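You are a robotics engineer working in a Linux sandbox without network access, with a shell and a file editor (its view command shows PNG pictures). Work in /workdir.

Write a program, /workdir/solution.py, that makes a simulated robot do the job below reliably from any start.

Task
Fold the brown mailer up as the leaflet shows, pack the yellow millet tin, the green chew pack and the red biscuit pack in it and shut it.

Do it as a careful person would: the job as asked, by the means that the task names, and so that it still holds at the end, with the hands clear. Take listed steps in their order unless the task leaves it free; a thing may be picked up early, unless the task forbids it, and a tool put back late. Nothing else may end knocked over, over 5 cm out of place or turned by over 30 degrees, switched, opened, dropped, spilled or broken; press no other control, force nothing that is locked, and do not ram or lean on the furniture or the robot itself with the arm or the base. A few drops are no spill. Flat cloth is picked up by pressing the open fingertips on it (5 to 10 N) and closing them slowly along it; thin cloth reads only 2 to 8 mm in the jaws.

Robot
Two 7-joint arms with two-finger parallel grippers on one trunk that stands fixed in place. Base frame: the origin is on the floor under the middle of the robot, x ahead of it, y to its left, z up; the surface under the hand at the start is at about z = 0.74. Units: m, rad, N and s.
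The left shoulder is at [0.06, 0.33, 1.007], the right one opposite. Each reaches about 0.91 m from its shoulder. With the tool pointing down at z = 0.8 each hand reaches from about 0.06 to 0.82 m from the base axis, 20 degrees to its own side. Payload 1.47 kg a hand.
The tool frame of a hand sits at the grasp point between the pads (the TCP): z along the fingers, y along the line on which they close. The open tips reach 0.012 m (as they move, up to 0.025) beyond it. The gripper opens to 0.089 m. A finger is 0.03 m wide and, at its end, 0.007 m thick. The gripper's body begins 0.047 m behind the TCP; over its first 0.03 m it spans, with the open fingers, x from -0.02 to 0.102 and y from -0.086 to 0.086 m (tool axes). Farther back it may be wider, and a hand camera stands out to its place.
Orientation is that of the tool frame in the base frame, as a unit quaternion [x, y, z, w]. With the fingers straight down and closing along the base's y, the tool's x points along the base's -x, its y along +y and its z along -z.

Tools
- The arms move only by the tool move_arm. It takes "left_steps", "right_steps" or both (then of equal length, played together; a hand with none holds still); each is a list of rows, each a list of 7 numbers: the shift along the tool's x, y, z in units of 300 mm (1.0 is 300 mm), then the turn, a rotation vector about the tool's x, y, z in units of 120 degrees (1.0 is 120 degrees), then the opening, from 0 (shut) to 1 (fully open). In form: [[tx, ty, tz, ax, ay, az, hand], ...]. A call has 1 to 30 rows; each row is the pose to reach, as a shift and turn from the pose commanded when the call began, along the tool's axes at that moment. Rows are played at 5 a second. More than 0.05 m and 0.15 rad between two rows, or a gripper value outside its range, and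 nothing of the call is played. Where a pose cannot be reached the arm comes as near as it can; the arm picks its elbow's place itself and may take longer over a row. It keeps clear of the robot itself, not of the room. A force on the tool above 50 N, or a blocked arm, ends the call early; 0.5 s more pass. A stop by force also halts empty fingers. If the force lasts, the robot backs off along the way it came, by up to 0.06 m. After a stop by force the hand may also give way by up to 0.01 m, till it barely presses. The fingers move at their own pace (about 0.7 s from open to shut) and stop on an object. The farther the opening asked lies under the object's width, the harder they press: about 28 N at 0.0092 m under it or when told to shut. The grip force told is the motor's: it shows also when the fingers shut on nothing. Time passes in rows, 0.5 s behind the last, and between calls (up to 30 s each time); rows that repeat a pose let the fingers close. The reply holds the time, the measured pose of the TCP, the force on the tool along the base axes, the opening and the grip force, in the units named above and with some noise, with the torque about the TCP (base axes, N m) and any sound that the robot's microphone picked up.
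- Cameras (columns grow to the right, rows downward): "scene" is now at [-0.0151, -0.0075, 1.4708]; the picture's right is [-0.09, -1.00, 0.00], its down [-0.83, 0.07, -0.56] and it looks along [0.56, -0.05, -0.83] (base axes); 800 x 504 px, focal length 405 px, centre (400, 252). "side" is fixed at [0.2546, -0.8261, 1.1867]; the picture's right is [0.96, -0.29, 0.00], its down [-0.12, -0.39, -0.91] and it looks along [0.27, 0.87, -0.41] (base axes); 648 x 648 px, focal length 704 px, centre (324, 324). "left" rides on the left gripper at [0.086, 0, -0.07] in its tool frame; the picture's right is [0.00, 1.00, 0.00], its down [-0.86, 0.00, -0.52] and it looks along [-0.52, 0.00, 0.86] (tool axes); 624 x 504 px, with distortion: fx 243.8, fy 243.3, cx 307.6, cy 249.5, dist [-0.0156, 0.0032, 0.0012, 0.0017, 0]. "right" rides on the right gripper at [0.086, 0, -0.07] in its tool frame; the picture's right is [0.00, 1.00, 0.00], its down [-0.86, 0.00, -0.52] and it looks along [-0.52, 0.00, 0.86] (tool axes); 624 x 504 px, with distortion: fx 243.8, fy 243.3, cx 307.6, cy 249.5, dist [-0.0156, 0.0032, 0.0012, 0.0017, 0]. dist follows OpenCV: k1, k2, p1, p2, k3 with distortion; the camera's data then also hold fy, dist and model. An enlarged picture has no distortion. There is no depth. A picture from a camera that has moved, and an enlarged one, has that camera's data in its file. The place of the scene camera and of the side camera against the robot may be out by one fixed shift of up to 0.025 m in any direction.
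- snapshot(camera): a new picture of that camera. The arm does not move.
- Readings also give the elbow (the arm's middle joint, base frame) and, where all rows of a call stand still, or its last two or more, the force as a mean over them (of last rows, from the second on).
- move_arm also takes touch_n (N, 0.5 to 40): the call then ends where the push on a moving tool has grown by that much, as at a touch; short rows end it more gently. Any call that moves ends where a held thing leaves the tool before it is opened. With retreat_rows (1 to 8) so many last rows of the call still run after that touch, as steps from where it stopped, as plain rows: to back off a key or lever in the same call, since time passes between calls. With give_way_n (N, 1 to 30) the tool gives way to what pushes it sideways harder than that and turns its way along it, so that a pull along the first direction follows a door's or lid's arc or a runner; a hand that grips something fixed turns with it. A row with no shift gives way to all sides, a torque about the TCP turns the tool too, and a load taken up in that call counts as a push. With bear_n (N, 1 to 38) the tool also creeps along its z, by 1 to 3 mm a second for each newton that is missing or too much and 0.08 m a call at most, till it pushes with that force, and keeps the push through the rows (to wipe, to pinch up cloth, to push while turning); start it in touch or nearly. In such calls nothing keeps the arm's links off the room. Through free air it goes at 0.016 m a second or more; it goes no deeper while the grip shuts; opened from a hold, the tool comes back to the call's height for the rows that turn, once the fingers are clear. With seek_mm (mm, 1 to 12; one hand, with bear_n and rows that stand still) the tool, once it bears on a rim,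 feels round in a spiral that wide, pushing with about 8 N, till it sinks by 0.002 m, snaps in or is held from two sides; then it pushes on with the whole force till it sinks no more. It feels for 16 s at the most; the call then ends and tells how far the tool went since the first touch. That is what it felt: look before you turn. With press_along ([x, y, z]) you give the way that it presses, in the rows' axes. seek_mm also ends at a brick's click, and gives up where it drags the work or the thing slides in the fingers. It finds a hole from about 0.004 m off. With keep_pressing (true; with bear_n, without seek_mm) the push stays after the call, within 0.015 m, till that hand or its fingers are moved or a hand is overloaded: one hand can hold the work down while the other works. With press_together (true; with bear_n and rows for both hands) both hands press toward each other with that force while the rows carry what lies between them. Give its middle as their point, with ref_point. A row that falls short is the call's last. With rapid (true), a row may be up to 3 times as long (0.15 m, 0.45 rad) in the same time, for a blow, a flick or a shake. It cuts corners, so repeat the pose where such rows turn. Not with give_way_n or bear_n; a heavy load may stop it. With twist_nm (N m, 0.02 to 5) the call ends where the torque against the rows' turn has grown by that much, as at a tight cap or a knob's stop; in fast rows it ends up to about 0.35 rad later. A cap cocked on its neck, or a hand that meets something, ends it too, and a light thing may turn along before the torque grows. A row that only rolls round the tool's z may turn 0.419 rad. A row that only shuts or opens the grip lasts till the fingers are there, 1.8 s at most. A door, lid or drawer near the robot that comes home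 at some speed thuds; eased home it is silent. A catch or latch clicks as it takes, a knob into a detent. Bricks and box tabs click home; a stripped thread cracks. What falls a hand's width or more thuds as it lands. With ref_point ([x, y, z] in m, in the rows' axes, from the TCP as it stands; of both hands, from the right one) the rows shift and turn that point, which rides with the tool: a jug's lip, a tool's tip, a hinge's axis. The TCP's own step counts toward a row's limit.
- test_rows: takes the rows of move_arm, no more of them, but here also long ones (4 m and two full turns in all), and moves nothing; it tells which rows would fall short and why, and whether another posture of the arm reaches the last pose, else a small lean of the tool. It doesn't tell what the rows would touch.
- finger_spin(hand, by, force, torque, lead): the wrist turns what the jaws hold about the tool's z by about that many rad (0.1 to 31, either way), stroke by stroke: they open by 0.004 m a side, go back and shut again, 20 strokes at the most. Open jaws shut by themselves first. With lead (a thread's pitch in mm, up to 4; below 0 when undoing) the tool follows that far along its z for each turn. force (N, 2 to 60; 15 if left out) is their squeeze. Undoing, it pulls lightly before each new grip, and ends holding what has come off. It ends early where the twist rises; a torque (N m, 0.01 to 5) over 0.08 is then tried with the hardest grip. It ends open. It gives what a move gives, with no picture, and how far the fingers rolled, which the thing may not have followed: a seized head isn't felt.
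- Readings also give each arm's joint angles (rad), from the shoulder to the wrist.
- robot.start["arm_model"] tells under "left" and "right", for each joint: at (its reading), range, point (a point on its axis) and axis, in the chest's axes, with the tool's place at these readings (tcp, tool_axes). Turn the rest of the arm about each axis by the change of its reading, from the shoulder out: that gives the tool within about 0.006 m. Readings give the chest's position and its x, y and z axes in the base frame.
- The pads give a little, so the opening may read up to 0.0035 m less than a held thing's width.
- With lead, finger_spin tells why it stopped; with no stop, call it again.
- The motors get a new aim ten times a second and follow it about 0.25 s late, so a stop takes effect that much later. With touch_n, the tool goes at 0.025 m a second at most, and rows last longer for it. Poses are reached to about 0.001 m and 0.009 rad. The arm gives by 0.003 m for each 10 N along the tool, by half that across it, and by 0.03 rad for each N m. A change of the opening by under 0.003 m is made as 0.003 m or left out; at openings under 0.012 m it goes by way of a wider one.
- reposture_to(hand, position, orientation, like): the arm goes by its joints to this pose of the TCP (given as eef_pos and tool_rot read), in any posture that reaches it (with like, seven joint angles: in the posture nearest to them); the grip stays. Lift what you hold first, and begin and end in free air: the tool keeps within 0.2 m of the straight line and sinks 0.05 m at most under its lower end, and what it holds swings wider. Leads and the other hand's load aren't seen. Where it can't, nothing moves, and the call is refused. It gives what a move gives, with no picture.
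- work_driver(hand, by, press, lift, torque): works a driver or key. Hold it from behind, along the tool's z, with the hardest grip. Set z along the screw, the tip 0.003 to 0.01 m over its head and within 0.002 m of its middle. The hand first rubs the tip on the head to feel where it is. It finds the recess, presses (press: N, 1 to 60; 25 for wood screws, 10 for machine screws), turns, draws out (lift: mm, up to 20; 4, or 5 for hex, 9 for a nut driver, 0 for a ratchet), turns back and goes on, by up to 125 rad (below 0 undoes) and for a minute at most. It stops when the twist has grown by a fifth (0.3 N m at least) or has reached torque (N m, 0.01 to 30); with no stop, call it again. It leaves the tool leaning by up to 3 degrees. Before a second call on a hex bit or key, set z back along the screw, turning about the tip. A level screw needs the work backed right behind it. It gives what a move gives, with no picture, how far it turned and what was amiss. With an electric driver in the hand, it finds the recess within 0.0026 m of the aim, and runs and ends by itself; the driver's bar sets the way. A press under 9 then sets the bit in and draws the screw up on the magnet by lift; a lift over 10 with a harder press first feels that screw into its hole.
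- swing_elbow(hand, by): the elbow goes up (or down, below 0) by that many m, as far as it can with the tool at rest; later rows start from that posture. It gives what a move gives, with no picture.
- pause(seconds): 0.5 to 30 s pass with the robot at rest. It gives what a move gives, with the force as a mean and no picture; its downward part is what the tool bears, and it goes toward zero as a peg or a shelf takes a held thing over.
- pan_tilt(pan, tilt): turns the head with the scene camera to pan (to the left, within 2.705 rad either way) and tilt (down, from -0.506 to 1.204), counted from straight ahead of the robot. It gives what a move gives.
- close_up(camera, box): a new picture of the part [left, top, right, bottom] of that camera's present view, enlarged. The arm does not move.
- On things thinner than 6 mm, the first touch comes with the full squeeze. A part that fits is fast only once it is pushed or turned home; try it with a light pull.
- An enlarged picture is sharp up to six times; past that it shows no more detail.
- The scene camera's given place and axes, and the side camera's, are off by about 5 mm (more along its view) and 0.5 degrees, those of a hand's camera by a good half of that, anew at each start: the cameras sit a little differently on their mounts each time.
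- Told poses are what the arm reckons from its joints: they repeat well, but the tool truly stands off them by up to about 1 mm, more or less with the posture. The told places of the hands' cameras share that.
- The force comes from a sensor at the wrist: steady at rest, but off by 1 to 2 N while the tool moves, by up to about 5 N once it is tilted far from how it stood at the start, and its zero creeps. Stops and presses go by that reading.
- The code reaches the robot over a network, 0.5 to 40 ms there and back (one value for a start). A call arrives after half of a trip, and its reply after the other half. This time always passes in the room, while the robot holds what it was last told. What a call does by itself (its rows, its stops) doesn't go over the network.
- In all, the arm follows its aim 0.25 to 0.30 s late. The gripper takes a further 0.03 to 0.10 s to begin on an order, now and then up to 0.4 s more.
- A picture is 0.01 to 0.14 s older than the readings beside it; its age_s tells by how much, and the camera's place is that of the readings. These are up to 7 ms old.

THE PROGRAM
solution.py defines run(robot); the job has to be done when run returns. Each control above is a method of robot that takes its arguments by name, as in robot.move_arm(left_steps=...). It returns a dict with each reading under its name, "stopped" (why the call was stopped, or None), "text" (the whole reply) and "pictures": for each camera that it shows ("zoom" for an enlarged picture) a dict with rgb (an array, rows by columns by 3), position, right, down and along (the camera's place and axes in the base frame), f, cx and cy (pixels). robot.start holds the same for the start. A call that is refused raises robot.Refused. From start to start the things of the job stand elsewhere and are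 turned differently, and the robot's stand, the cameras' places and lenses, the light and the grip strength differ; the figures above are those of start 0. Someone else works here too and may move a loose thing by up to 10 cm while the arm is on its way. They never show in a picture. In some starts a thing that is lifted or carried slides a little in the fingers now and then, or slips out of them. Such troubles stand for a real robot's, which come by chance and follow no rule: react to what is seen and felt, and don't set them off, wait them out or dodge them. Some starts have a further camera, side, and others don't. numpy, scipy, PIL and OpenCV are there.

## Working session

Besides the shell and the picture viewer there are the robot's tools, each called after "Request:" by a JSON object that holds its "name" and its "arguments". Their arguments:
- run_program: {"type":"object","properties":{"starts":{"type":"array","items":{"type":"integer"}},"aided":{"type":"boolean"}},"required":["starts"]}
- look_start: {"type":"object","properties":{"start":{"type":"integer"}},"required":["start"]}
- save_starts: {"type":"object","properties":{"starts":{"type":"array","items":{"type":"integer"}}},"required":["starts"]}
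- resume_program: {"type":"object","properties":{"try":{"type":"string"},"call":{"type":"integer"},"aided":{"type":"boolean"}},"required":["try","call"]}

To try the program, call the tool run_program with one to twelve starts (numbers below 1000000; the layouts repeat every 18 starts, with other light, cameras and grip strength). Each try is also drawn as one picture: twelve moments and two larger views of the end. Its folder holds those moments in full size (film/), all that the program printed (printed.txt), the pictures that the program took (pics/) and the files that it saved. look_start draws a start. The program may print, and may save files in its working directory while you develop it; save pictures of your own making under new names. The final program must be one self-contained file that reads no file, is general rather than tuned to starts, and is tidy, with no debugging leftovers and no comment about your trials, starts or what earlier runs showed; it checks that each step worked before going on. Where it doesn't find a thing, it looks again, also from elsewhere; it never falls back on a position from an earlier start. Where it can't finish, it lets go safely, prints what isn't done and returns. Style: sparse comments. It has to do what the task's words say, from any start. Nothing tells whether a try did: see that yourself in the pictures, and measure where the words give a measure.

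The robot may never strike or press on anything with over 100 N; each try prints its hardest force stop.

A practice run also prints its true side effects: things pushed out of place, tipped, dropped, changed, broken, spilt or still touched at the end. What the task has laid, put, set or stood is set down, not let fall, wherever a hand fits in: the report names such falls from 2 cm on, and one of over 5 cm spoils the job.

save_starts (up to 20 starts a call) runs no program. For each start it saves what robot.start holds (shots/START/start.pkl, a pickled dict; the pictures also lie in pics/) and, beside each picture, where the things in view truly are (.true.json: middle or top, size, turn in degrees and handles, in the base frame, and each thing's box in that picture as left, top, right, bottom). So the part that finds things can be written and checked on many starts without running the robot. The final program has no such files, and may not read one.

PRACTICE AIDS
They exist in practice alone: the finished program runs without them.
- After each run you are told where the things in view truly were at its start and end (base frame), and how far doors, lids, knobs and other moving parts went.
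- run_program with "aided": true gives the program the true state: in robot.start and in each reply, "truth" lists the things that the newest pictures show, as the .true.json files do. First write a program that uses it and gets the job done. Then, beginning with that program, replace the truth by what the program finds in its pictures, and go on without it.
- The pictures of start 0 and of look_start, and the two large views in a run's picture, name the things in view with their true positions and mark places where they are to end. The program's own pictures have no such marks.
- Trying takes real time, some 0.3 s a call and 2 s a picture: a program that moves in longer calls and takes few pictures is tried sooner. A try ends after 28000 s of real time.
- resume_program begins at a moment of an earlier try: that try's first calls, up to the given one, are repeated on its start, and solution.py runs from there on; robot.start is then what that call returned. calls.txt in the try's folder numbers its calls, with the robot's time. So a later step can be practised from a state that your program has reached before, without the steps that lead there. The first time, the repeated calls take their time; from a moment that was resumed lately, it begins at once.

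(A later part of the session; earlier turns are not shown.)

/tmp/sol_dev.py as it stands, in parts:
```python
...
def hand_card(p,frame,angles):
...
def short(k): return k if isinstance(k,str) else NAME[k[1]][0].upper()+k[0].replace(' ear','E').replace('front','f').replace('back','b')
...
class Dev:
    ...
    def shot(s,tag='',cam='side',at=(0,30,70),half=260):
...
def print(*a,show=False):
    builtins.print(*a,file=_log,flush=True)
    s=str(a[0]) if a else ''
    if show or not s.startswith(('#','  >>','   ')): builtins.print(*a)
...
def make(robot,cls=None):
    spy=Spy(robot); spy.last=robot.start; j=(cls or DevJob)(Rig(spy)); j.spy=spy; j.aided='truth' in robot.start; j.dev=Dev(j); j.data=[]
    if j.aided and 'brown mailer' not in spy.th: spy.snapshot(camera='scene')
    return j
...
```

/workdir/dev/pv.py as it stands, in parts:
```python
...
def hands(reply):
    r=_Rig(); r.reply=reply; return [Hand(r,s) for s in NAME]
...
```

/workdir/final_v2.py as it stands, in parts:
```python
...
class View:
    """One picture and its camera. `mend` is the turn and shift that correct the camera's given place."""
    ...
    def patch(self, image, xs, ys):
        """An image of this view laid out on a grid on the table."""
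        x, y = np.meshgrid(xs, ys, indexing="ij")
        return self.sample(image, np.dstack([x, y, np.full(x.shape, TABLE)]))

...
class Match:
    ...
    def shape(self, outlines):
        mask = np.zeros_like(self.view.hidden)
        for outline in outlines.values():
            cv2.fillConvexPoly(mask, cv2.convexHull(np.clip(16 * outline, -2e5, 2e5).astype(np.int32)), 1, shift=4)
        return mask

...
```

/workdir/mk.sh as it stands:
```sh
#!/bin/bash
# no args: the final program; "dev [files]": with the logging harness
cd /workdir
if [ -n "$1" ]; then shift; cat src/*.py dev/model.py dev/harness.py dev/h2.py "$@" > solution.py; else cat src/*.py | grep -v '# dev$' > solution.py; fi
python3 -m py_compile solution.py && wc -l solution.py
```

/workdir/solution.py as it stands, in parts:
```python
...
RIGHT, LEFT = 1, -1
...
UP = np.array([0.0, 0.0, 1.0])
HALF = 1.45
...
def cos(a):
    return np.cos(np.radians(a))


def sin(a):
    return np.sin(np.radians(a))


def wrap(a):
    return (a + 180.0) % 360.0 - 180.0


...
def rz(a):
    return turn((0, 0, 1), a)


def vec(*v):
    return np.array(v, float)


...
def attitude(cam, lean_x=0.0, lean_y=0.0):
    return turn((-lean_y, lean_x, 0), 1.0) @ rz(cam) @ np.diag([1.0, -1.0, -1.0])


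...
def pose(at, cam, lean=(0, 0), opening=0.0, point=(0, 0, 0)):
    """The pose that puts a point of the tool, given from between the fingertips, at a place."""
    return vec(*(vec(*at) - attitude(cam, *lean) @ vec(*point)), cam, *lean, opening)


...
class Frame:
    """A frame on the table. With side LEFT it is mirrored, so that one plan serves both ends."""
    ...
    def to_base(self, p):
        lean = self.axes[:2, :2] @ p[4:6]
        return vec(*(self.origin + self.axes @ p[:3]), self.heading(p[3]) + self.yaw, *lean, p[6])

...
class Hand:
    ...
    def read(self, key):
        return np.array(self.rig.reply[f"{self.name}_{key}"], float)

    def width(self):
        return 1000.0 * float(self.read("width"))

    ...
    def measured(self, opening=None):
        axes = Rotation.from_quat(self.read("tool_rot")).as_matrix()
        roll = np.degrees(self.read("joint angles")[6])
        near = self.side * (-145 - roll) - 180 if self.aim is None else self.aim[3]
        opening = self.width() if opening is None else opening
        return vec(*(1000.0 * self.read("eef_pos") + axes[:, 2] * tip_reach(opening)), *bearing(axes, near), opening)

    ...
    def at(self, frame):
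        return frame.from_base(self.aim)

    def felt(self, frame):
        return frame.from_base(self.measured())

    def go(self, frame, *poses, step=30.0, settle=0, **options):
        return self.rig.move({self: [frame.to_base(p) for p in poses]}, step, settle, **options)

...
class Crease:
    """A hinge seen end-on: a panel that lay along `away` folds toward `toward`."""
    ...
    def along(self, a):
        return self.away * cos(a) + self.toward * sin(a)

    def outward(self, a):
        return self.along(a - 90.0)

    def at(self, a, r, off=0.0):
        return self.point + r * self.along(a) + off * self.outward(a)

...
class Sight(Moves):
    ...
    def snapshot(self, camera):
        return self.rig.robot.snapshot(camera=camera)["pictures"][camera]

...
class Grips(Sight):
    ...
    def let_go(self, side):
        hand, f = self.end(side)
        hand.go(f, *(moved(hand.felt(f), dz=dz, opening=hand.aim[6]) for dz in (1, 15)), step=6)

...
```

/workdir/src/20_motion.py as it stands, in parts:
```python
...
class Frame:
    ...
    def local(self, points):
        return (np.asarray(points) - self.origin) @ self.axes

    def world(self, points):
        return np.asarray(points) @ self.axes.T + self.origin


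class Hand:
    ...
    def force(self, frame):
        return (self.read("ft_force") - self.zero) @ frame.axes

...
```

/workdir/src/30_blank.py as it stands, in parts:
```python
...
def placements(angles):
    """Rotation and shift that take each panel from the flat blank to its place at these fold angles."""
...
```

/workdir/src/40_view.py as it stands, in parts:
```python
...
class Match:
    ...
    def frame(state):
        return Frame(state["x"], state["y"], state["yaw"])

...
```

```bash
cd /workdir
tail -62 runs/084_start412/calls.txt | head -50 | tr '\n' ';'; ls runs/084_start412/pics | tail -24 | tr '\n' ' '; ls runs/084_start412/film; grep -h "tuck (57\|tuck (67\|down 69\|down 78" runs/08[01]*/log.txt | cut -c1-120 | paste - - - - | sed -E 's/#[0-9]+ //g; s/ +/ /g; s/Fl\[[^]]*\]//g' | cut -c1-330
```

```text
395 761.5 s move_arm;396 764.3 s move_arm;397 767.9 s move_arm;398 770.9 s move_arm;399 773.5 s reposture_to;400 776.3 s move_arm;401 777.9 s move_arm;402 780.3 s move_arm;403 786.5 s move_arm;404 789.7 s move_arm;405 791.7 s move_arm;406 793.1 s move_arm;407 796.6 s move_arm;408 798.5 s reposture_to;409 801.4 s move_arm;410 802.8 s move_arm;411 804.8 s move_arm;412 805.6 s reposture_to;413 805.6 s close_up;414 809.2 s move_arm;415 809.2 s close_up;416 812.4 s move_arm;417 815.1 s move_arm;418 817.1 s move_arm;419 819.1 s move_arm;420 821.1 s move_arm;421 823.1 s move_arm;422 825.2 s move_arm;423 826.4 s move_arm;424 827.6 s move_arm;425 828.8 s move_arm;426 830.2 s move_arm;427 832.2 s move_arm;428 834.9 s move_arm;429 837.5 s move_arm;430 839.6 s move_arm;431 840.4 s reposture_to;432 840.5 s close_up;433 843.1 s move_arm;434 843.2 s snapshot;435 844.9 s move_arm;436 845.7 s reposture_to;437 845.7 s close_up;438 848.2 s move_arm;439 848.3 s snapshot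;440 850.1 s move_arm;441 851.0 s reposture_to;442 851.0 s close_up;443 853.5 s move_arm;444 853.5 s snapshot;465_zoom.json 465_zoom.png 467_zoom.json 467_zoom.png 484_zoom.json 484_zoom.png 486_right.json 486_right.png 490_zoom.json 490_zoom.png 492_right.json 492_right.png 495_zoom.json 495_zoom.png 497_right.json 497_right.png 500_zoom.json 500_zoom.png 502_right.json 502_right.png 505_zoom.json 505_zoom.png 507_right.json 507_right.png 00_0s.png
01_34s.png
02_65s.png
03_101s.png
04_151s.png
05_215s.png
06_272s.png
07_377s.png
08_526s.png
09_650s.png
10_762s.png
11_866s.png
tuck (57, 114) w=48.1 d[ 1.7 -1.2]/-0.3 lid=52 flap=116 Fr[ 0.2 -1.7 4.2]	tuck (67, 110) w=51.7 d[1.5 4.9]/0.3 lid=64 flap=105 Fr[ 0.2 -1.8 4.4]	down 69 d[1.7 3.7]/0.2 front=89 lid=66 Fr[0.1 0.3 1.8]	down 78 d[1.7 3.7]/0.2 lid=76 flap=101 Fr[ 0.3 -0.5 3.1] 
tuck (57, 114) w=48.4 d[0.9 0.3]/-0.3 lid=52 flap=115 Fr[ 0.5 -0.8 4.2] 	tuck (67, 110) w=51.9 d[0.4 4.6]/0.1 lid=63 flap=106 Fr[-0.2 -1.8 3.6]	down 69 d[0.9 3.3]/-0.3 lid=65 front=89 Fr[1.6 0.3 3.2]	down 78 d[0.9 3.3]/-0.3 lid=74 flap=102 Fr[ 1. -0.2 3.2]
tuck (57, 114) w=46.5 d[-0.8 1.4]/-0.5 lid=53 flap=115 Fr[ 0.1 -0.3 3.4]	tuck (67, 110) w=53.6 d[-1.4 5.2]/-0.1 front=89 lid=63 flap=105 Fr[ 0. -0.3 4.6]	down 69 d[-1.1 4.8]/-0.2 lid=66 Fr[0.7 1. 4.1]	down 78 d[-1.1 4.8]/-0.2 lid=75 flap=101 Fr[-0.3 0.9 3. ]
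tuck (57, 114) w=48.0 d[ 1.9 -3. ]/-0.2 flap=119 lid=50 Fr[ 0.6 -0.9 5.3]	tuck (67, 110) w=52.3 d[1.7 0.9]/0.0 flap=111 lid=62 Fr[ 0.1 -2.9 6. ]	down 69 d[2.2 1. ]/-0.2 flap=105 lid=64 front=89 Fr[ 0.6 -0.2 4.4]	down 78 d[2.2 1. ]/-0.2 flap=101 lid=75 Fr[-0. -0.2 3.4]
tuck (57, 114) w=47.6 d[0.6 0.6]/-0.6 lid=52 flap=116 Fr[ 0.6 -1. 4. ] 	tuck (67, 110) w=50.8 d[-0.2 6.1]/-0.1 lid=64 flap=105 Fr[-0.4 -1.3 4.6] 	down 69 d[0.1 5.2]/-0.3 front=89 lid=65 Fr[0.8 0.7 3.6] 	down 78 d[0.1 5.2]/-0.3 lid=75 flap=101 Fr[0.5 0.2 3.1] 
tuck (57, 114) w=48.1 d[ 0.4 -0.4]/-0.4 lid=51 flap=116 Fr[ 0.1 -0.8 4.1] 	tuck (67, 110) w=52.7 d[-0. 4.]/0.4 lid=63 flap=106 Fr[-1.4 -0.6 4.1] 	down 69 d[0.2 2.9]/0.1 lid=65 flap=105 Fr[-0.4 0.9 2.6] 	down 78 d[0.2 2.9]/0.1 lid=74 flap=102 Fr[0.3 0.4 3.9] 
tuck (57, 114) w=48.0 d[ 2.4 -0.9]/-0.5 lid=52 flap=116 Fr[-0.2 -0.5 3.4]	tuck (67, 110) w=51.5 d[2. 4.8]/0.1 lid=64 flap=105 Fr[-0.5 -1.2 5. ]	down 69 d[2.2 3.1]/0.0 front=89 lid=66 Fr[ 1.2 -0. 3.7]	down 78 d[2.2 3.1]/0.0 lid=75 flap=101 Fr[0.5 0.4 3.1]
tuck (57, 114) w=48.1 d[0.4 0.8]/-0.4 lid=52 Fr[-0.5 1.4 2.5]	tuck (67, 110) w=51.4 d[-0.3 5.3]/0.2 lid=64 flap=105 Fr[-0.5 -1.5 4.8]	down 69 d[-0.3 3.7]/0.4 front=89 lid=66 Fr[0.9 0.4 2.9]	down 78 d[-0.3 3.7]/0.4 lid=76 flap=101 Fr[ 0.7 -0. 3.4]
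tuck (57, 114) w=46.1 d[ 0.7 -1.4]/-0.3 lid=52 flap=119 Fr[-1.3 0.8 2.9]	tuck (67, 110) w=53.3 d[0.9 3. ]/-0.1 lid=64 flap=108 Fr[-0.3 0.1 2.2]	down 69 d[0.7 1.7]/0.0 lid=66 flap=105 Fr[0.1 1.6 3.5]	down 78 d[0.7 1.7]/0.0 lid=76 flap=101 Fr[0.1 0.8 3.2]
tuck (57, 114) w=47.5 d[-0.1 -2.2]/-0.3 lid=51 flap=118 Fr[ 0.6 -0.9 3.9] 	tuck (67, 110) w=51.5 d[-0.9 4.3]/0.1 lid=64 flap=106 Fr[-0.4 -1.8 4.4] 	down 69 d[0.1 2.7]/0.3 lid=66 Fr[0.4 1. 2.7] 	down 78 d[0.1 2.7]/0.3 lid=75 flap=101 Fr[ 0.6 -0.1 3.2] 
tuck (57, 114) w=48.1 d[0.5 1.6]/-0.1 lid=53 Fr[-0.6 0. 3.6] 	tuck (67, 110) w=51.3 d[0.5 5.6]/-0.1 front=89 lid=64 flap=105 Fr[ 0.3 -1.3 5.6] 	down 69 d[0.8 5.3]/-0.0 lid=66 Fr[0.8 0.7 3.4] 	down 78 d[0.8 5.3]/-0.0 lid=75 flap=101 Fr[0.4 1.2 3.6] 
tuck (57, 114) w=48.0 d[ 0.4 -0.7]/-0.6 lid=52 Fr[0.5 0. 3. ] 	tuck (67, 110) w=51.9 d[-0.1 4.3]/-0.0 lid=65 flap=106 Fr[-0.3 -2. 3.9] 	down 69 d[0.4 2.8]/-0.0 front=89 Fr[1.4 1.2 3. ] 	down 78 d[0.4 2.8]/-0.0 lid=75 flap=101 Fr[0.9 1. 2.8] 
tuck (57, 114) w=48.0 d[1.2 0.6]/-0.2 lid=52 flap=115 Fr[ 0.4 -0.4 3.3]	tuck (67, 110) w=51.7 d[1.2 5. ]/0.0 lid=64 flap=106 Fr[ 0.3 -1.3 4.4]	down 69 d[1.7 3.6]/0.3 front=89 lid=66 Fr[0.3 1.6 2.5]	down 78 d[1.7 3.6]/0.3 lid=76 flap=101 Fr[0.3 0.4 3.1]
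tuck (57, 114) w=47.6 d[-0.1 0.2]/-0.1 lid=52 Fr[ 0.2 -0.5 3. ]	tuck (67, 110) w=51.6 d[-0.8 5.1]/0.1 lid=65 flap=105 Fr[-0.7 -1.5 4.2]	down 69 d[-0.6 3.2]/0.4 Fr[1.4 0.1 2.9]	down 78 d[-0.6 3.2]/0.4 lid=75 flap=101 Fr[0.4 0.4 2.6]
tuck (57, 114) w=48.0 d[1.5 0. ]/-0.9 lid=52 flap=115 Fr[-1.5 -0.2 2.3] 	tuck (67, 110) w=52.4 d[1.6 4.8]/0.3 lid=64 flap=106 Fr[-0.2 -0.6 3.9]	down 69 d[1.6 2.8]/0.3 lid=65 front=89 flap=105 Fr[0.4 0.1 3.3]	down 78 d[1.6 2.8]/0.3 lid=74 flap=102 Fr[ 0.7 -0.1 3.6]
tuck (57, 114) w=49.1 d[1. 0.5]/-0.6 lid=52 Fr[ 1.9 -1.9 3.6]	tuck (67, 110) w=53.0 d[0.3 4. ]/0.2 lid=63 flap=106 Fr[ 1.2 -3.5 5.3]	down 69 d[0.5 2.6]/-0.1 front=89 lid=65 Fr[1.1 0.2 3. ]	down 78 d[0.5 2.6]/-0.1 lid=75 flap=101 Fr[ 0.9 -0. 3.2]
tuck (57, 114) w=45.6 d[1.4 1. ]/-0.6 lid=53 flap=116 Fr[-0.6 0.7 3.8]	tuck (67, 110) w=53.2 d[1. 4.6]/-0.2 lid=64 flap=105 Fr[ 0.5 -0.4 5. ]	down 69 d[0.2 2.1]/-0.3 front=89 Fr[0.3 1.6 3.8] 	down 78 d[0.2 1.6]/-0.2 lid=74 flap=101 Fr[0.6 1.6 2.8] 
```

View /workdir/runs/084_start412/film.png

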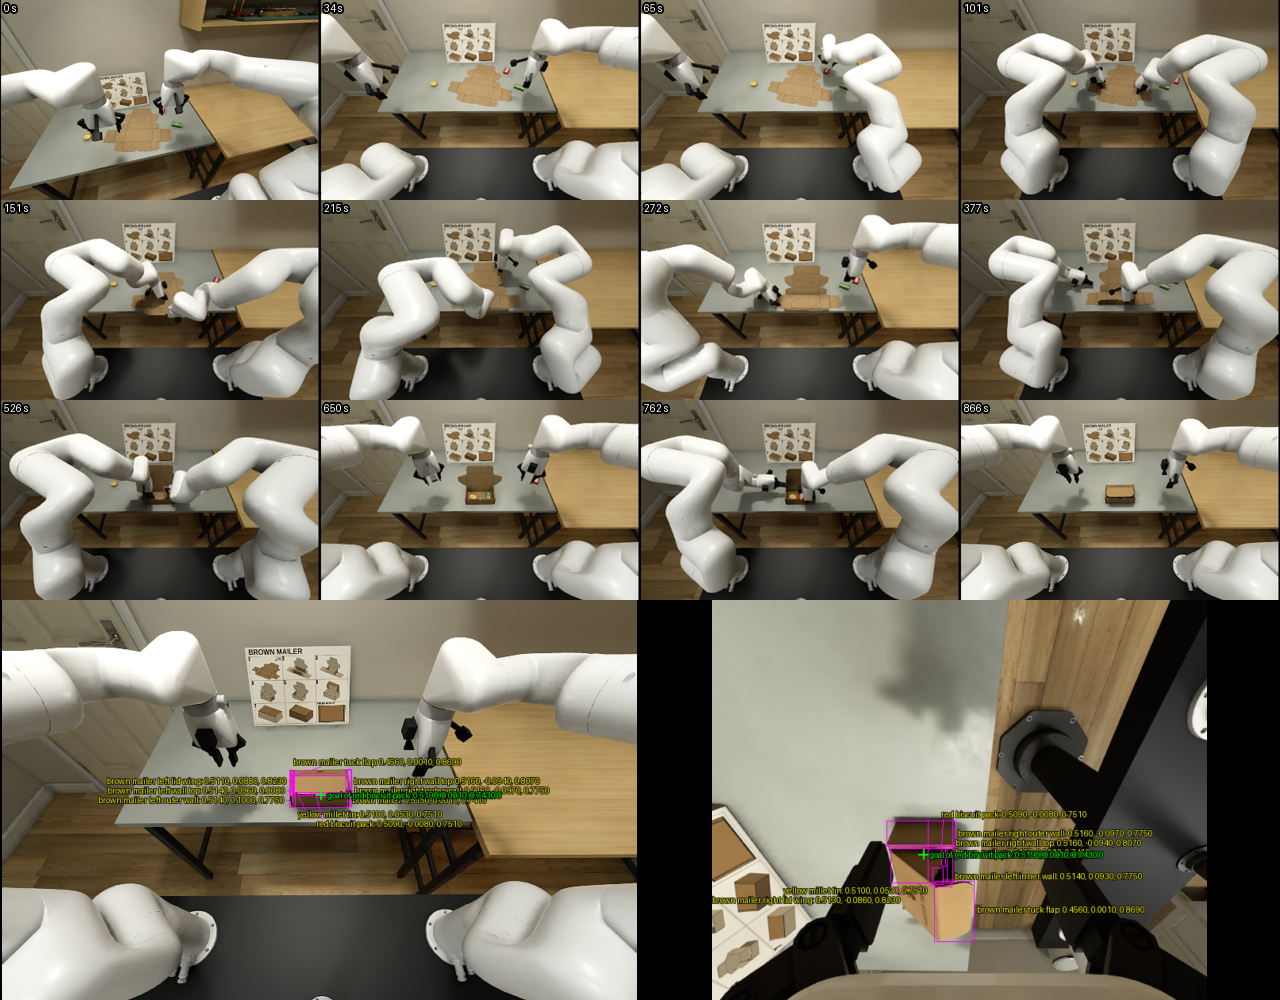

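```bash
cd /workdir; cat > dev/i9.py <<'E'

def run(robot):
    j=make(robot); hand=j.rig.hands[RIGHT]
    lid = Crease((10, 57.5, 67.95), UP, (0, -1, 0))
    def straddle(a, flap, r, lean, gap=0.0):
        ridge = lid.at(a, 109.2)
        front = ridge + r * lid.along(a + flap) + HALF * lid.outward(a + flap)
        across = vec(0, cos(lean), -sin(lean))
        opening = (HALF + gap - (front - ridge) @ lid.outward(a)) / (across @ lid.outward(a))
        return pose(front + across * opening / 2, -360, (0, lean), opening)
    keys = [(0, 35, 44, 0, 12), (0, 80, 44, 0, 6), (2, 105, 42, 0, 0), (12, 114, 42, 0, 0), (34, 114, 40, 0, 0),
            (57, 114, 40, -23, 0), (67, 110, 38, -23, 0)]
    s=straddle(*keys[1]); p=hand.measured(s[6]); yaw=wrap(p[3]+360); o=p[:3]-rz(yaw)@s[:3]
    j.frame=f=Frame(*o[:2],yaw); hand.aim=f.to_base(s); hand.aim[3]=p[3]; print('frame',o,yaw,hand.aim,p)
    def say(t):
        j.spy.snapshot(camera='scene') if False else None
        j.dev.say(f"{t} w={hand.width():.1f}/{hand.aim[6]:.1f} g={hand.read('finger_force')} e={(hand.felt(f)-hand.at(f))[:3]}")
    say('CHECK')
    for start, goal in zip(keys[1:], keys[2:]):
        hand.go(f, *(straddle(*key) for key in np.linspace(start, goal, 7)[1:]), step=8, settle=1); say(f"tuck {goal[:2]}")
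        if goal[0]>50: j.dev.shot(str(goal[0]),'side',half=170) if 'side' in robot.start.get('pictures',{}) else None
    last = straddle(*keys[-1]); back = last[:3] + attitude(*last[3:6]) @ vec(0, -last[6] / 2, 0); r = (back - lid.point) @ lid.along(67)
    for a in (69, 78, 86, 92):
        hand.go(f, pose(lid.at(a, r, HALF), -360, opening=58, point=(0, -29, 0)), step=5, settle=1); say(f"down {a}")
    j.let_go(RIGHT); say('free')
    builtins.print(open('log.txt').read())
E
./mk.sh dev dev/i9.py
```

```text
1806 solution.py
```

Request:
{"name": "resume_program", "arguments": {"try": "084_start412", "call": 416, "aided": true}}

```text
start 412: the program ran to its end; ended at 828 s after 10 calls; force stops 0; side effects: none; picture: runs/085_start412/film.png
truly, at the start (base frame, m): brown mailer middle [0.572, 0.004, 0.741], turned -102.0 degrees; yellow millet tin middle [0.634, 0.356, 0.748], turned -116.0 degrees; brown mailer inside top [0.576, 0.003, 0.743], turned -102.0 degrees; green chew pack middle [0.595, -0.295, 0.748], turned -119.0 degrees; red biscuit pack middle [0.776, -0.224, 0.748], turned 151.0 degrees; brown mailer right front ear middle [0.461, -0.095, 0.741], turned to -0.0 degrees (shut 90.0, open 0.0); brown mailer right inner wall middle [0.53, -0.195, 0.741], turned to 0.0 degrees (shut 90.0, open 0.0); brown mailer right wall top middle [0.537, -0.16, 0.741], turned to 0.0 degrees (shut 90.0, open 0.0); brown mailer right outer wall middle [0.545, -0.125, 0.741], turned to -0.0 degrees (shut 90.0, open 0.0); brown mailer left front ear middle [0.511, 0.14, 0.741], turned to -0.0 degrees (shut 90.0, open 0.0); brown mailer front wall middle [0.485, 0.022, 0.741], turned to 0.0 degrees (shut 90.0, open 0.0); brown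 mailer right back ear middle [0.634, -0.132, 0.741], turned to 0.0 degrees (shut 90.0, open 0.0); brown mailer left outer wall middle [0.6, 0.132, 0.741], turned to -0.0 degrees (shut 90.0, open 0.0); brown mailer left wall top middle [0.607, 0.168, 0.741], turned to 0.0 degrees (shut 90.0, open 0.0); brown mailer left inner wall middle [0.615, 0.203, 0.741], turned to 0.0 degrees (shut 90.0, open 0.0); brown mailer back wall middle [0.66, -0.015, 0.741], turned to -0.0 degrees (shut 90.0, open 0.0)
truly, at the end (base frame, m): brown mailer middle [0.511, -0.001, 0.741], turned -89.0 degrees; yellow millet tin middle [0.508, 0.052, 0.751], turned 61.0 degrees; brown mailer inside top [0.515, -0.001, 0.743], turned -89.0 degrees; green chew pack middle [0.508, -0.063, 0.751], turned 0.0 degrees; red biscuit pack middle [0.508, -0.01, 0.751], turned 0.0 degrees; brown mailer lid middle [0.511, -0.001, 0.808], turned to 88.8 degrees (shut 90.0, open 0.0); brown mailer tuck flap middle [0.457, -0.002, 0.778], turned to 90.8 degrees (shut 90.0, open 0.0); brown mailer front wall middle [0.454, -0.002, 0.774], turned to 89.2 degrees (shut 90.0, open 0.0); brown mailer right wall top middle [0.512, -0.096, 0.808], turned to 89.8 degrees (shut 90.0, open 0.0); brown mailer right lid wing middle [0.512, -0.088, 0.783], turned to 90.4 degrees (shut 90.0, open 0.0); brown mailer right front ear middle [0.48, -0.097, 0.773], turned to 89.5 degrees (shut 90.0, open 0.0); brown mailer right inner wall middle [0.512, -0.092, 0.775], turned to 89.6 degrees (shut 90.0, open 0.0); brown mailer back wall middle [0.566, 0.0, 0.775], turned to 91.2 degrees (shut 90.0, open 0.0); brown mailer left wall top middle [0.509, 0.094, 0.808], turned to 89.8 degrees (shut 90.0, open 0.0); brown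 mailer right outer wall middle [0.512, -0.1, 0.775], turned to 89.6 degrees (shut 90.0, open 0.0); brown mailer left lid wing middle [0.509, 0.086, 0.783], turned to 89.5 degrees (shut 90.0, open 0.0)
truly, parts that move: brown mailer right front ear turns from 90 (shut) to 0 (open) degrees: -0 at the start, -14 to 166.8 on the way, 89.5 at the end; brown mailer right inner wall turns from 90 (shut) to 0 (open) degrees: 0 at the start, -0.1 to 106.3 on the way, 89.6 at the end; brown mailer right wall top turns from 90 (shut) to 0 (open) degrees: 0 at the start, 0 to 99.4 on the way, 89.8 at the end; brown mailer right outer wall turns from 90 (shut) to 0 (open) degrees: -0 at the start, -0 to 90.4 on the way, 89.6 at the end; brown mailer left front ear turns from 90 (shut) to 0 (open) degrees: -0 at the start, -14 to 169 on the way, 89.5 at the end; brown mailer front wall turns from 90 (shut) to 0 (open) degrees: 0 at the start, 0 to 143.9 on the way, 89.2 at the end; brown mailer right back ear turns from 90 (shut) to 0 (open) degrees: 0 at the start, -11.4 to 160.4 on the way, 89.5 at the end; brown mailer left outer wall turns from 90 (shut) to 0 (open) degrees: -0 at the start, -0.1 to 90.4 on the way, 89.6 at the end
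frame [505.2   0.6 740.8] -89.02753486746695 [ 545.1   -8.8  926.2 -449.     0.     0.    50.5] [ 545.1   -8.8  927.1 -449.     0.1   -0.1   50.5]
frame [505.2   0.6 740.8] -89.02753486746695 [ 545.1   -8.8  926.2 -449.     0.     0.    50.5] [ 545.1   -8.8  927.1 -449.     0.1   -0.1   50.5]
#0 CHECK w=50.1/50.5 g=0.5 e=[-0.  -0.   0.8] d[1.3 2.4]/-0.6 flap=75 lid=3 Rwing=90 Lwing=90 Rtop=90 back=90 Ltop=90 RbE=90 Rinner=90 front=90 Router=90
#1 tuck (2, 105) w=42.8/42.4 g=0.9 e=[0.3 0.3 1. ] d[1.3 2.4]/-0.6 flap=101
#2 tuck (12, 114) w=42.3/41.3 g=0.1 e=[-0.2  0.8  1.4] d[1.3 2.4]/-0.6 flap=110 lid=11 back=91
#3 tuck (34, 114) w=46.8/46.5 g=3.3 e=[-0.3  1.2  3.3] d[1.  2.6]/-0.5 flap=112 lid=29 RfE=90 Fr[0.  0.2 2.9]
#4 tuck (57, 114) w=46.5/46.5 g=2.7 e=[-0.2  0.6  1.4] d[1.3 3.5]/-0.3 flap=113 lid=53 Fr[-1.4  0.2 -0.4]
#5 tuck (67, 110) w=53.5/52.3 g=1.6 e=[0.1 0.9 2.7] d[1.6 7. ]/-0.3 flap=105 lid=62 front=89 Fr[0.8 0.4 2.2]
#6 down 69 w=58.8/58.0 g=1.4 e=[0.3 2.5 3.7] d[1.6 5.4]/-0.1  Fr[0.2 2.4 3.3]
#7 down 78 w=58.5/58.0 g=1.5 e=[0.4 0.6 1. ] d[1.6 5.4]/-0.1 flap=101 lid=75 Fr[-0.8  1.1  0.7]
#8 down 86 w=58.5/58.0 g=0.8 e=[0.5 0.6 0.9] d[1.6 5.4]/-0.1 flap=96 lid=83 Fr[-0.8  1.2  0. ]
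#9 down 92 w=58.0/58.0 g=0.6 e=[0.5 0.4 0.8] d[1.6 5.4]/-0.1 flap=91 lid=89
#10 free w=58.0/58.0 g=0.1 e=[0.  0.8 0.2] d[1.6 5.4]/-0.1  Fr[-0.1  0.4 -2.4]
```

```bash
cd /workdir; cat > /tmp/m.py <<'E'
import json,cv2,numpy as np
exec(open('/workdir/final_v2.py').read())
def load(p):
    d=json.load(open(p+'.json')); d['rgb']=cv2.imread(p+'.png')[...,::-1].copy(); return d
d='/workdir/runs/084_start412/pics/'
import glob
names=[p[:-4] for p in sorted(glob.glob(d+'*_zoom.png'))][-11:-3]
print([n[-8:] for n in names], json.load(open(names[0]+'.json')).keys())
xs=np.arange(400,560,0.5); ys=np.arange(-150,150,0.5); out=[]
for n in names:
    v=View(load(n)); im=v.patch(v.rgb,xs,ys)[::-1,::-1]
    w=np.log(v.patch(v.rgb.astype(np.float32),xs,np.arange(-70,70,1.0))+4); w=np.median(w[...,0]-w[...,2],axis=1)
    g=np.gradient(cv2.GaussianBlur(w,(0,0),2).ravel()); i=g[:200].argmax(); print(n[-8:],'front foot at',xs[i])
    full=cv2.resize(v.rgb,(400,int(400*v.rgb.shape[0]/v.rgb.shape[1]))); cv2.putText(full,n[-8:],(4,16),0,0.5,(255,255,0),1); out.append(cv2.resize(full,(400,333)))
cv2.imwrite('/workdir/pics/m.png',np.hstack(out[-5:-1])[...,::-1])
E
python3 /tmp/m.py
```

```text
['419_zoom', '425_zoom', '438_zoom', '442_zoom', '465_zoom', '467_zoom', '484_zoom', '490_zoom'] dict_keys(['position', 'right', 'down', 'along', 'f', 'cx', 'cy', 'age_s'])
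419_zoom front foot at 473.5
425_zoom front foot at 472.5
438_zoom front foot at 473.0
442_zoom front foot at 475.0
465_zoom front foot at 474.5
467_zoom front foot at 474.5
484_zoom front foot at 482.5
490_zoom front foot at 482.5
```

View /workdir/pics/m.png

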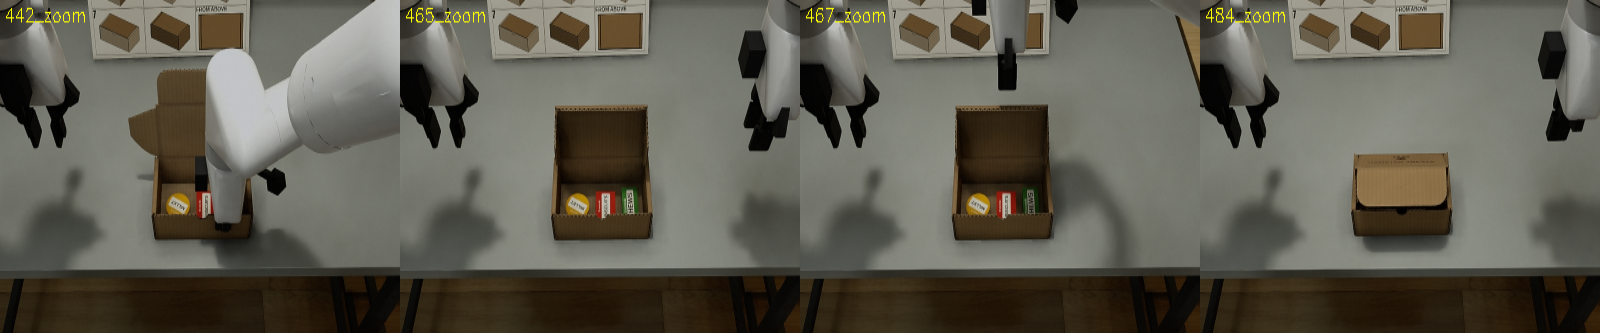

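```bash
cd /workdir; cat > dev/i9.py <<'E'

def run(robot):
    j=make(robot); hand=j.rig.hands[RIGHT]
    lid = Crease((10, 57.5, 67.95), UP, (0, -1, 0))
    def straddle(a, flap, r, lean, gap=0.0):
        ridge = lid.at(a, 109.2)
        front = ridge + r * lid.along(a + flap) + HALF * lid.outward(a + flap)
        across = vec(0, cos(lean), -sin(lean))
        opening = (HALF + gap - (front - ridge) @ lid.outward(a)) / (across @ lid.outward(a))
        return pose(front + across * opening / 2, -360, (0, lean), opening)
    s=straddle(0, 80, 44, 0, 6); p=hand.measured(s[6]); yaw=wrap(p[3]+360); o=p[:3]-rz(yaw)@s[:3]
    f=Frame(*o[:2],yaw); hand.aim=f.to_base(s); hand.aim[3]=p[3]
    j.frame=f=Frame(*f.world((0,-SHIFT,0))[:2],yaw)
    def say(t):
        A=j.spy.ang; T=j.spy.frame(); rot,sh=placements(A)['flap']; tip=rot@vec(0,292,0)+sh
        rot,sh=placements(A)['front']; top=rot@vec(0,-122.3,2*HALF)+sh
        builtins.print(f"{t} d={f.local(T.origin)[1]:.1f} lid={A['lid']:.0f} flap={A['flap']:.0f} tip={(tip-top)[1:]} w={hand.width():.1f}/{hand.aim[6]:.1f} e={(hand.felt(f)-hand.at(f))[1:3]} F={hand.force(f)[1:]}", [f"{k[0]}-{short(k[1])}{v:.0f}" for k,v in hand_card(hand.measured(),T,A).items() if v<2])
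    keys=KEYS
    for start, goal in zip(keys, keys[1:]):
        rows=np.linspace(start, goal, 7)[1:]
        for part in (np.split(rows,FINE) if goal[0]>FROM else [rows]):
            hand.go(f, *(straddle(*key) for key in part), step=8, settle=1); say(f"{part[-1][0]:.0f},{part[-1][1]:.0f}")
    last = straddle(*keys[-1]); back = last[:3] + attitude(*last[3:6]) @ vec(0, -last[6] / 2, 0); r = (back - lid.point) @ lid.along(keys[-1][0])
    for a in DOWN:
        hand.go(f, pose(lid.at(a, r, HALF), -360, opening=58, point=(0, -29, 0)), step=5, settle=1); say(f"down {a}")
    j.let_go(RIGHT); say('free')
E
cat > dev/p9.py <<'E'

SHIFT=0; FINE=6; FROM=60; DOWN=(69, 78, 86, 92)
KEYS=[(0, 80, 44, 0, 6), (2, 105, 42, 0, 0), (12, 114, 42, 0, 0), (34, 114, 40, 0, 0), (57, 114, 40, -23, 0), (67, 110, 38, -23, 0)]
E
./mk.sh dev dev/i9.py dev/p9.py
```

```text
1809 solution.py
```

Request:
{"name": "resume_program", "arguments": {"try": "084_start412", "call": 416, "aided": true}}

```text
start 412: the program ran to its end; ended at 833 s after 15 calls; force stops 0; side effects: none; picture: runs/086_start412/film.png
truly, at the start (base frame, m): brown mailer middle [0.572, 0.004, 0.741], turned -102.0 degrees; yellow millet tin middle [0.634, 0.356, 0.748], turned -116.0 degrees; brown mailer inside top [0.576, 0.003, 0.743], turned -102.0 degrees; green chew pack middle [0.595, -0.295, 0.748], turned -119.0 degrees; red biscuit pack middle [0.776, -0.224, 0.748], turned 151.0 degrees; brown mailer right front ear middle [0.461, -0.095, 0.741], turned to -0.0 degrees (shut 90.0, open 0.0); brown mailer right inner wall middle [0.53, -0.195, 0.741], turned to 0.0 degrees (shut 90.0, open 0.0); brown mailer right wall top middle [0.537, -0.16, 0.741], turned to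 0.0 degrees (shut 90.0, open 0.0); brown mailer right outer wall middle [0.545, -0.125, 0.741], turned to -0.0 degrees (shut 90.0, open 0.0); brown mailer left front ear middle [0.511, 0.14, 0.741], turned to -0.0 degrees (shut 90.0, open 0.0); brown mailer front wall middle [0.485, 0.022, 0.741], turned to 0.0 degrees (shut 90.0, open 0.0); brown mailer right back ear middle [0.634, -0.132, 0.741], turned to 0.0 degrees (shut 90.0, open 0.0); brown mailer left outer wall middle [0.6, 0.132, 0.741], turned to -0.0 degrees (shut 90.0, open 0.0); brown mailer left wall top middle [0.607, 0.168, 0.741], turned to 0.0 degrees (shut 90.0, open 0.0); brown mailer left inner wall middle [0.615, 0.203, 0.741], turned to 0.0 degrees (shut 90.0, open 0.0); brown mailer back wall middle [0.66, -0.015, 0.741], turned to -0.0 degrees (shut 90.0, open 0.0)
truly, at the end (base frame, m): brown mailer middle [0.509, 0.0, 0.741], turned -89.0 degrees; yellow millet tin middle [0.506, 0.053, 0.751], turned 61.0 degrees; green chew pack middle [0.507, -0.061, 0.751], turned 0.0 degrees; red biscuit pack middle [0.506, -0.009, 0.751], turned 0.0 degrees; brown mailer lid middle [0.509, 0.0, 0.807], turned to 89.7 degrees (shut 90.0, open 0.0); brown mailer tuck flap middle [0.455, -0.001, 0.776], turned to 90.0 degrees (shut 90.0, open 0.0); brown mailer front wall middle [0.452, -0.001, 0.774], turned to 89.2 degrees (shut 90.0, open 0.0); brown mailer right wall top middle [0.511, -0.096, 0.808], turned to 89.8 degrees (shut 90.0, open 0.0); brown mailer right lid wing middle [0.511, -0.087, 0.782], turned to 90.4 degrees (shut 90.0, open 0.0); brown mailer right front ear middle [0.479, -0.096, 0.773], turned to 89.5 degrees (shut 90.0, open 0.0); brown mailer right inner wall middle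 [0.511, -0.092, 0.775], turned to 89.6 degrees (shut 90.0, open 0.0); brown mailer back wall middle [0.565, 0.0, 0.775], turned to 91.1 degrees (shut 90.0, open 0.0); brown mailer left wall top middle [0.508, 0.095, 0.808], turned to 89.7 degrees (shut 90.0, open 0.0); brown mailer right outer wall middle [0.511, -0.099, 0.775], turned to 89.6 degrees (shut 90.0, open 0.0); brown mailer left lid wing middle [0.508, 0.087, 0.782], turned to 89.5 degrees (shut 90.0, open 0.0); brown mailer left inner wall middle [0.508, 0.091, 0.775], turned to 89.7 degrees (shut 90.0, open 0.0)
truly, parts that move: brown mailer right front ear turns from 90 (shut) to 0 (open) degrees: -0 at the start, -0 to 89.5 on the way, 89.5 at the end; brown mailer right inner wall turns from 90 (shut) to 0 (open) degrees: 0 at the start, 0 to 89.6 on the way, 89.6 at the end; brown mailer right wall top turns from 90 (shut) to 0 (open) degrees: 0 at the start, 0 to 89.8 on the way, 89.8 at the end; brown mailer right outer wall turns from 90 (shut) to 0 (open) degrees: -0 at the start, -0 to 89.6 on the way, 89.6 at the end; brown mailer left front ear turns from 90 (shut) to 0 (open) degrees: -0 at the start, -0 to -0 on the way, -0 at the end; brown mailer front wall turns from 90 (shut) to 0 (open) degrees: 0 at the start, 0 to 90.1 on the way, 89.2 at the end; brown mailer right back ear turns from 90 (shut) to 0 (open) degrees: 0 at the start, 0 to 89.5 on the way, 89.5 at the end; brown mailer left outer wall turns from 90 (shut) to 0 (open) degrees: -0 at the start, -0 to -0 on the way, -0 at the end
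2,105 d=2.4 lid=4 flap=100 tip=[46.2 96.5] w=42.8/42.4 e=[0.2 1.2] F=[-0.8  0.8] ['tip-lid2', 'tip-flap0']
12,114 d=2.4 lid=12 flap=110 tip=[34.5 76.1] w=42.3/41.3 e=[0.1 1.2] F=[0.3 0.8] ['tip-lid2', 'tip-flap0']
34,114 d=2.4 lid=29 flap=112 tip=[17.  48.8] w=46.8/46.5 e=[1.6 3.5] F=[0.8 2.8] ['tip-lid0', 'tip-flap0']
57,114 d=3.5 lid=53 flap=113 tip=[6.7 5.5] w=46.5/46.5 e=[0.9 1.4] F=[0.4 0.2] ['tip-lid0', 'tip-flap0']
59,113 d=3.5 lid=55 flap=112 tip=[5.3 2.4] w=46.5/47.3 e=[0.  1.9] F=[-1.1  1.6] ['tip-lid0', 'tip-flap0']
60,113 d=5.4 lid=58 flap=109 tip=[ 1.8 -1. ] w=48.4/48.2 e=[0.3 1.3] F=[-1.3  1.4] ['tip-lid0', 'tip-flap0']
62,112 d=6.1 lid=60 flap=107 tip=[ 0.4 -5.2] w=48.4/49.1 e=[-0.5  1.1] F=[-1.7  1. ] ['tip-lid0', 'tip-flap0']
64,111 d=6.4 lid=61 flap=106 tip=[ 0.2 -6.4] w=51.2/50.1 e=[0.6 1.3] F=[-0.3  0.8] ['tip-lid0', 'tip-flap0']
65,111 d=6.0 lid=62 flap=106 tip=[ 0.4 -9.7] w=52.4/51.2 e=[0.3 0.5] F=[ 1.5 -0.7] ['tip-lid0', 'tip-flap0']
67,110 d=6.0 lid=64 flap=105 tip=[  0. -13.] w=52.1/52.3 e=[-0.   1.3] F=[-0.9  1.1] ['tip-lid0', 'tip-flap0']
down 69 d=4.2 lid=65 flap=105 tip=[  0.2 -14.1] w=58.5/58.0 e=[0.8 1.6] F=[0.9 1.4] ['tip-lid0']
down 78 d=4.2 lid=74 flap=101 tip=[  0.6 -32. ] w=58.5/58.0 e=[0.5 1.3] F=[-0.1  0.6] ['tip-lid0']
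down 86 d=4.2 lid=83 flap=96 tip=[  0.8 -47.9] w=58.5/58.0 e=[0.1 1.1] F=[-0.   0.3] ['tip-lid0']
down 92 d=4.2 lid=90 flap=90 tip=[  1.  -61.1] w=58.0/58.0 e=[0.5 0.2] F=[-0.3 -0.7] ['tip-lid0']
free d=4.2 lid=90 flap=90 tip=[  1.  -61.1] w=58.0/58.0 e=[0.8 0.4] F=[ 0.3 -3.1] []
```

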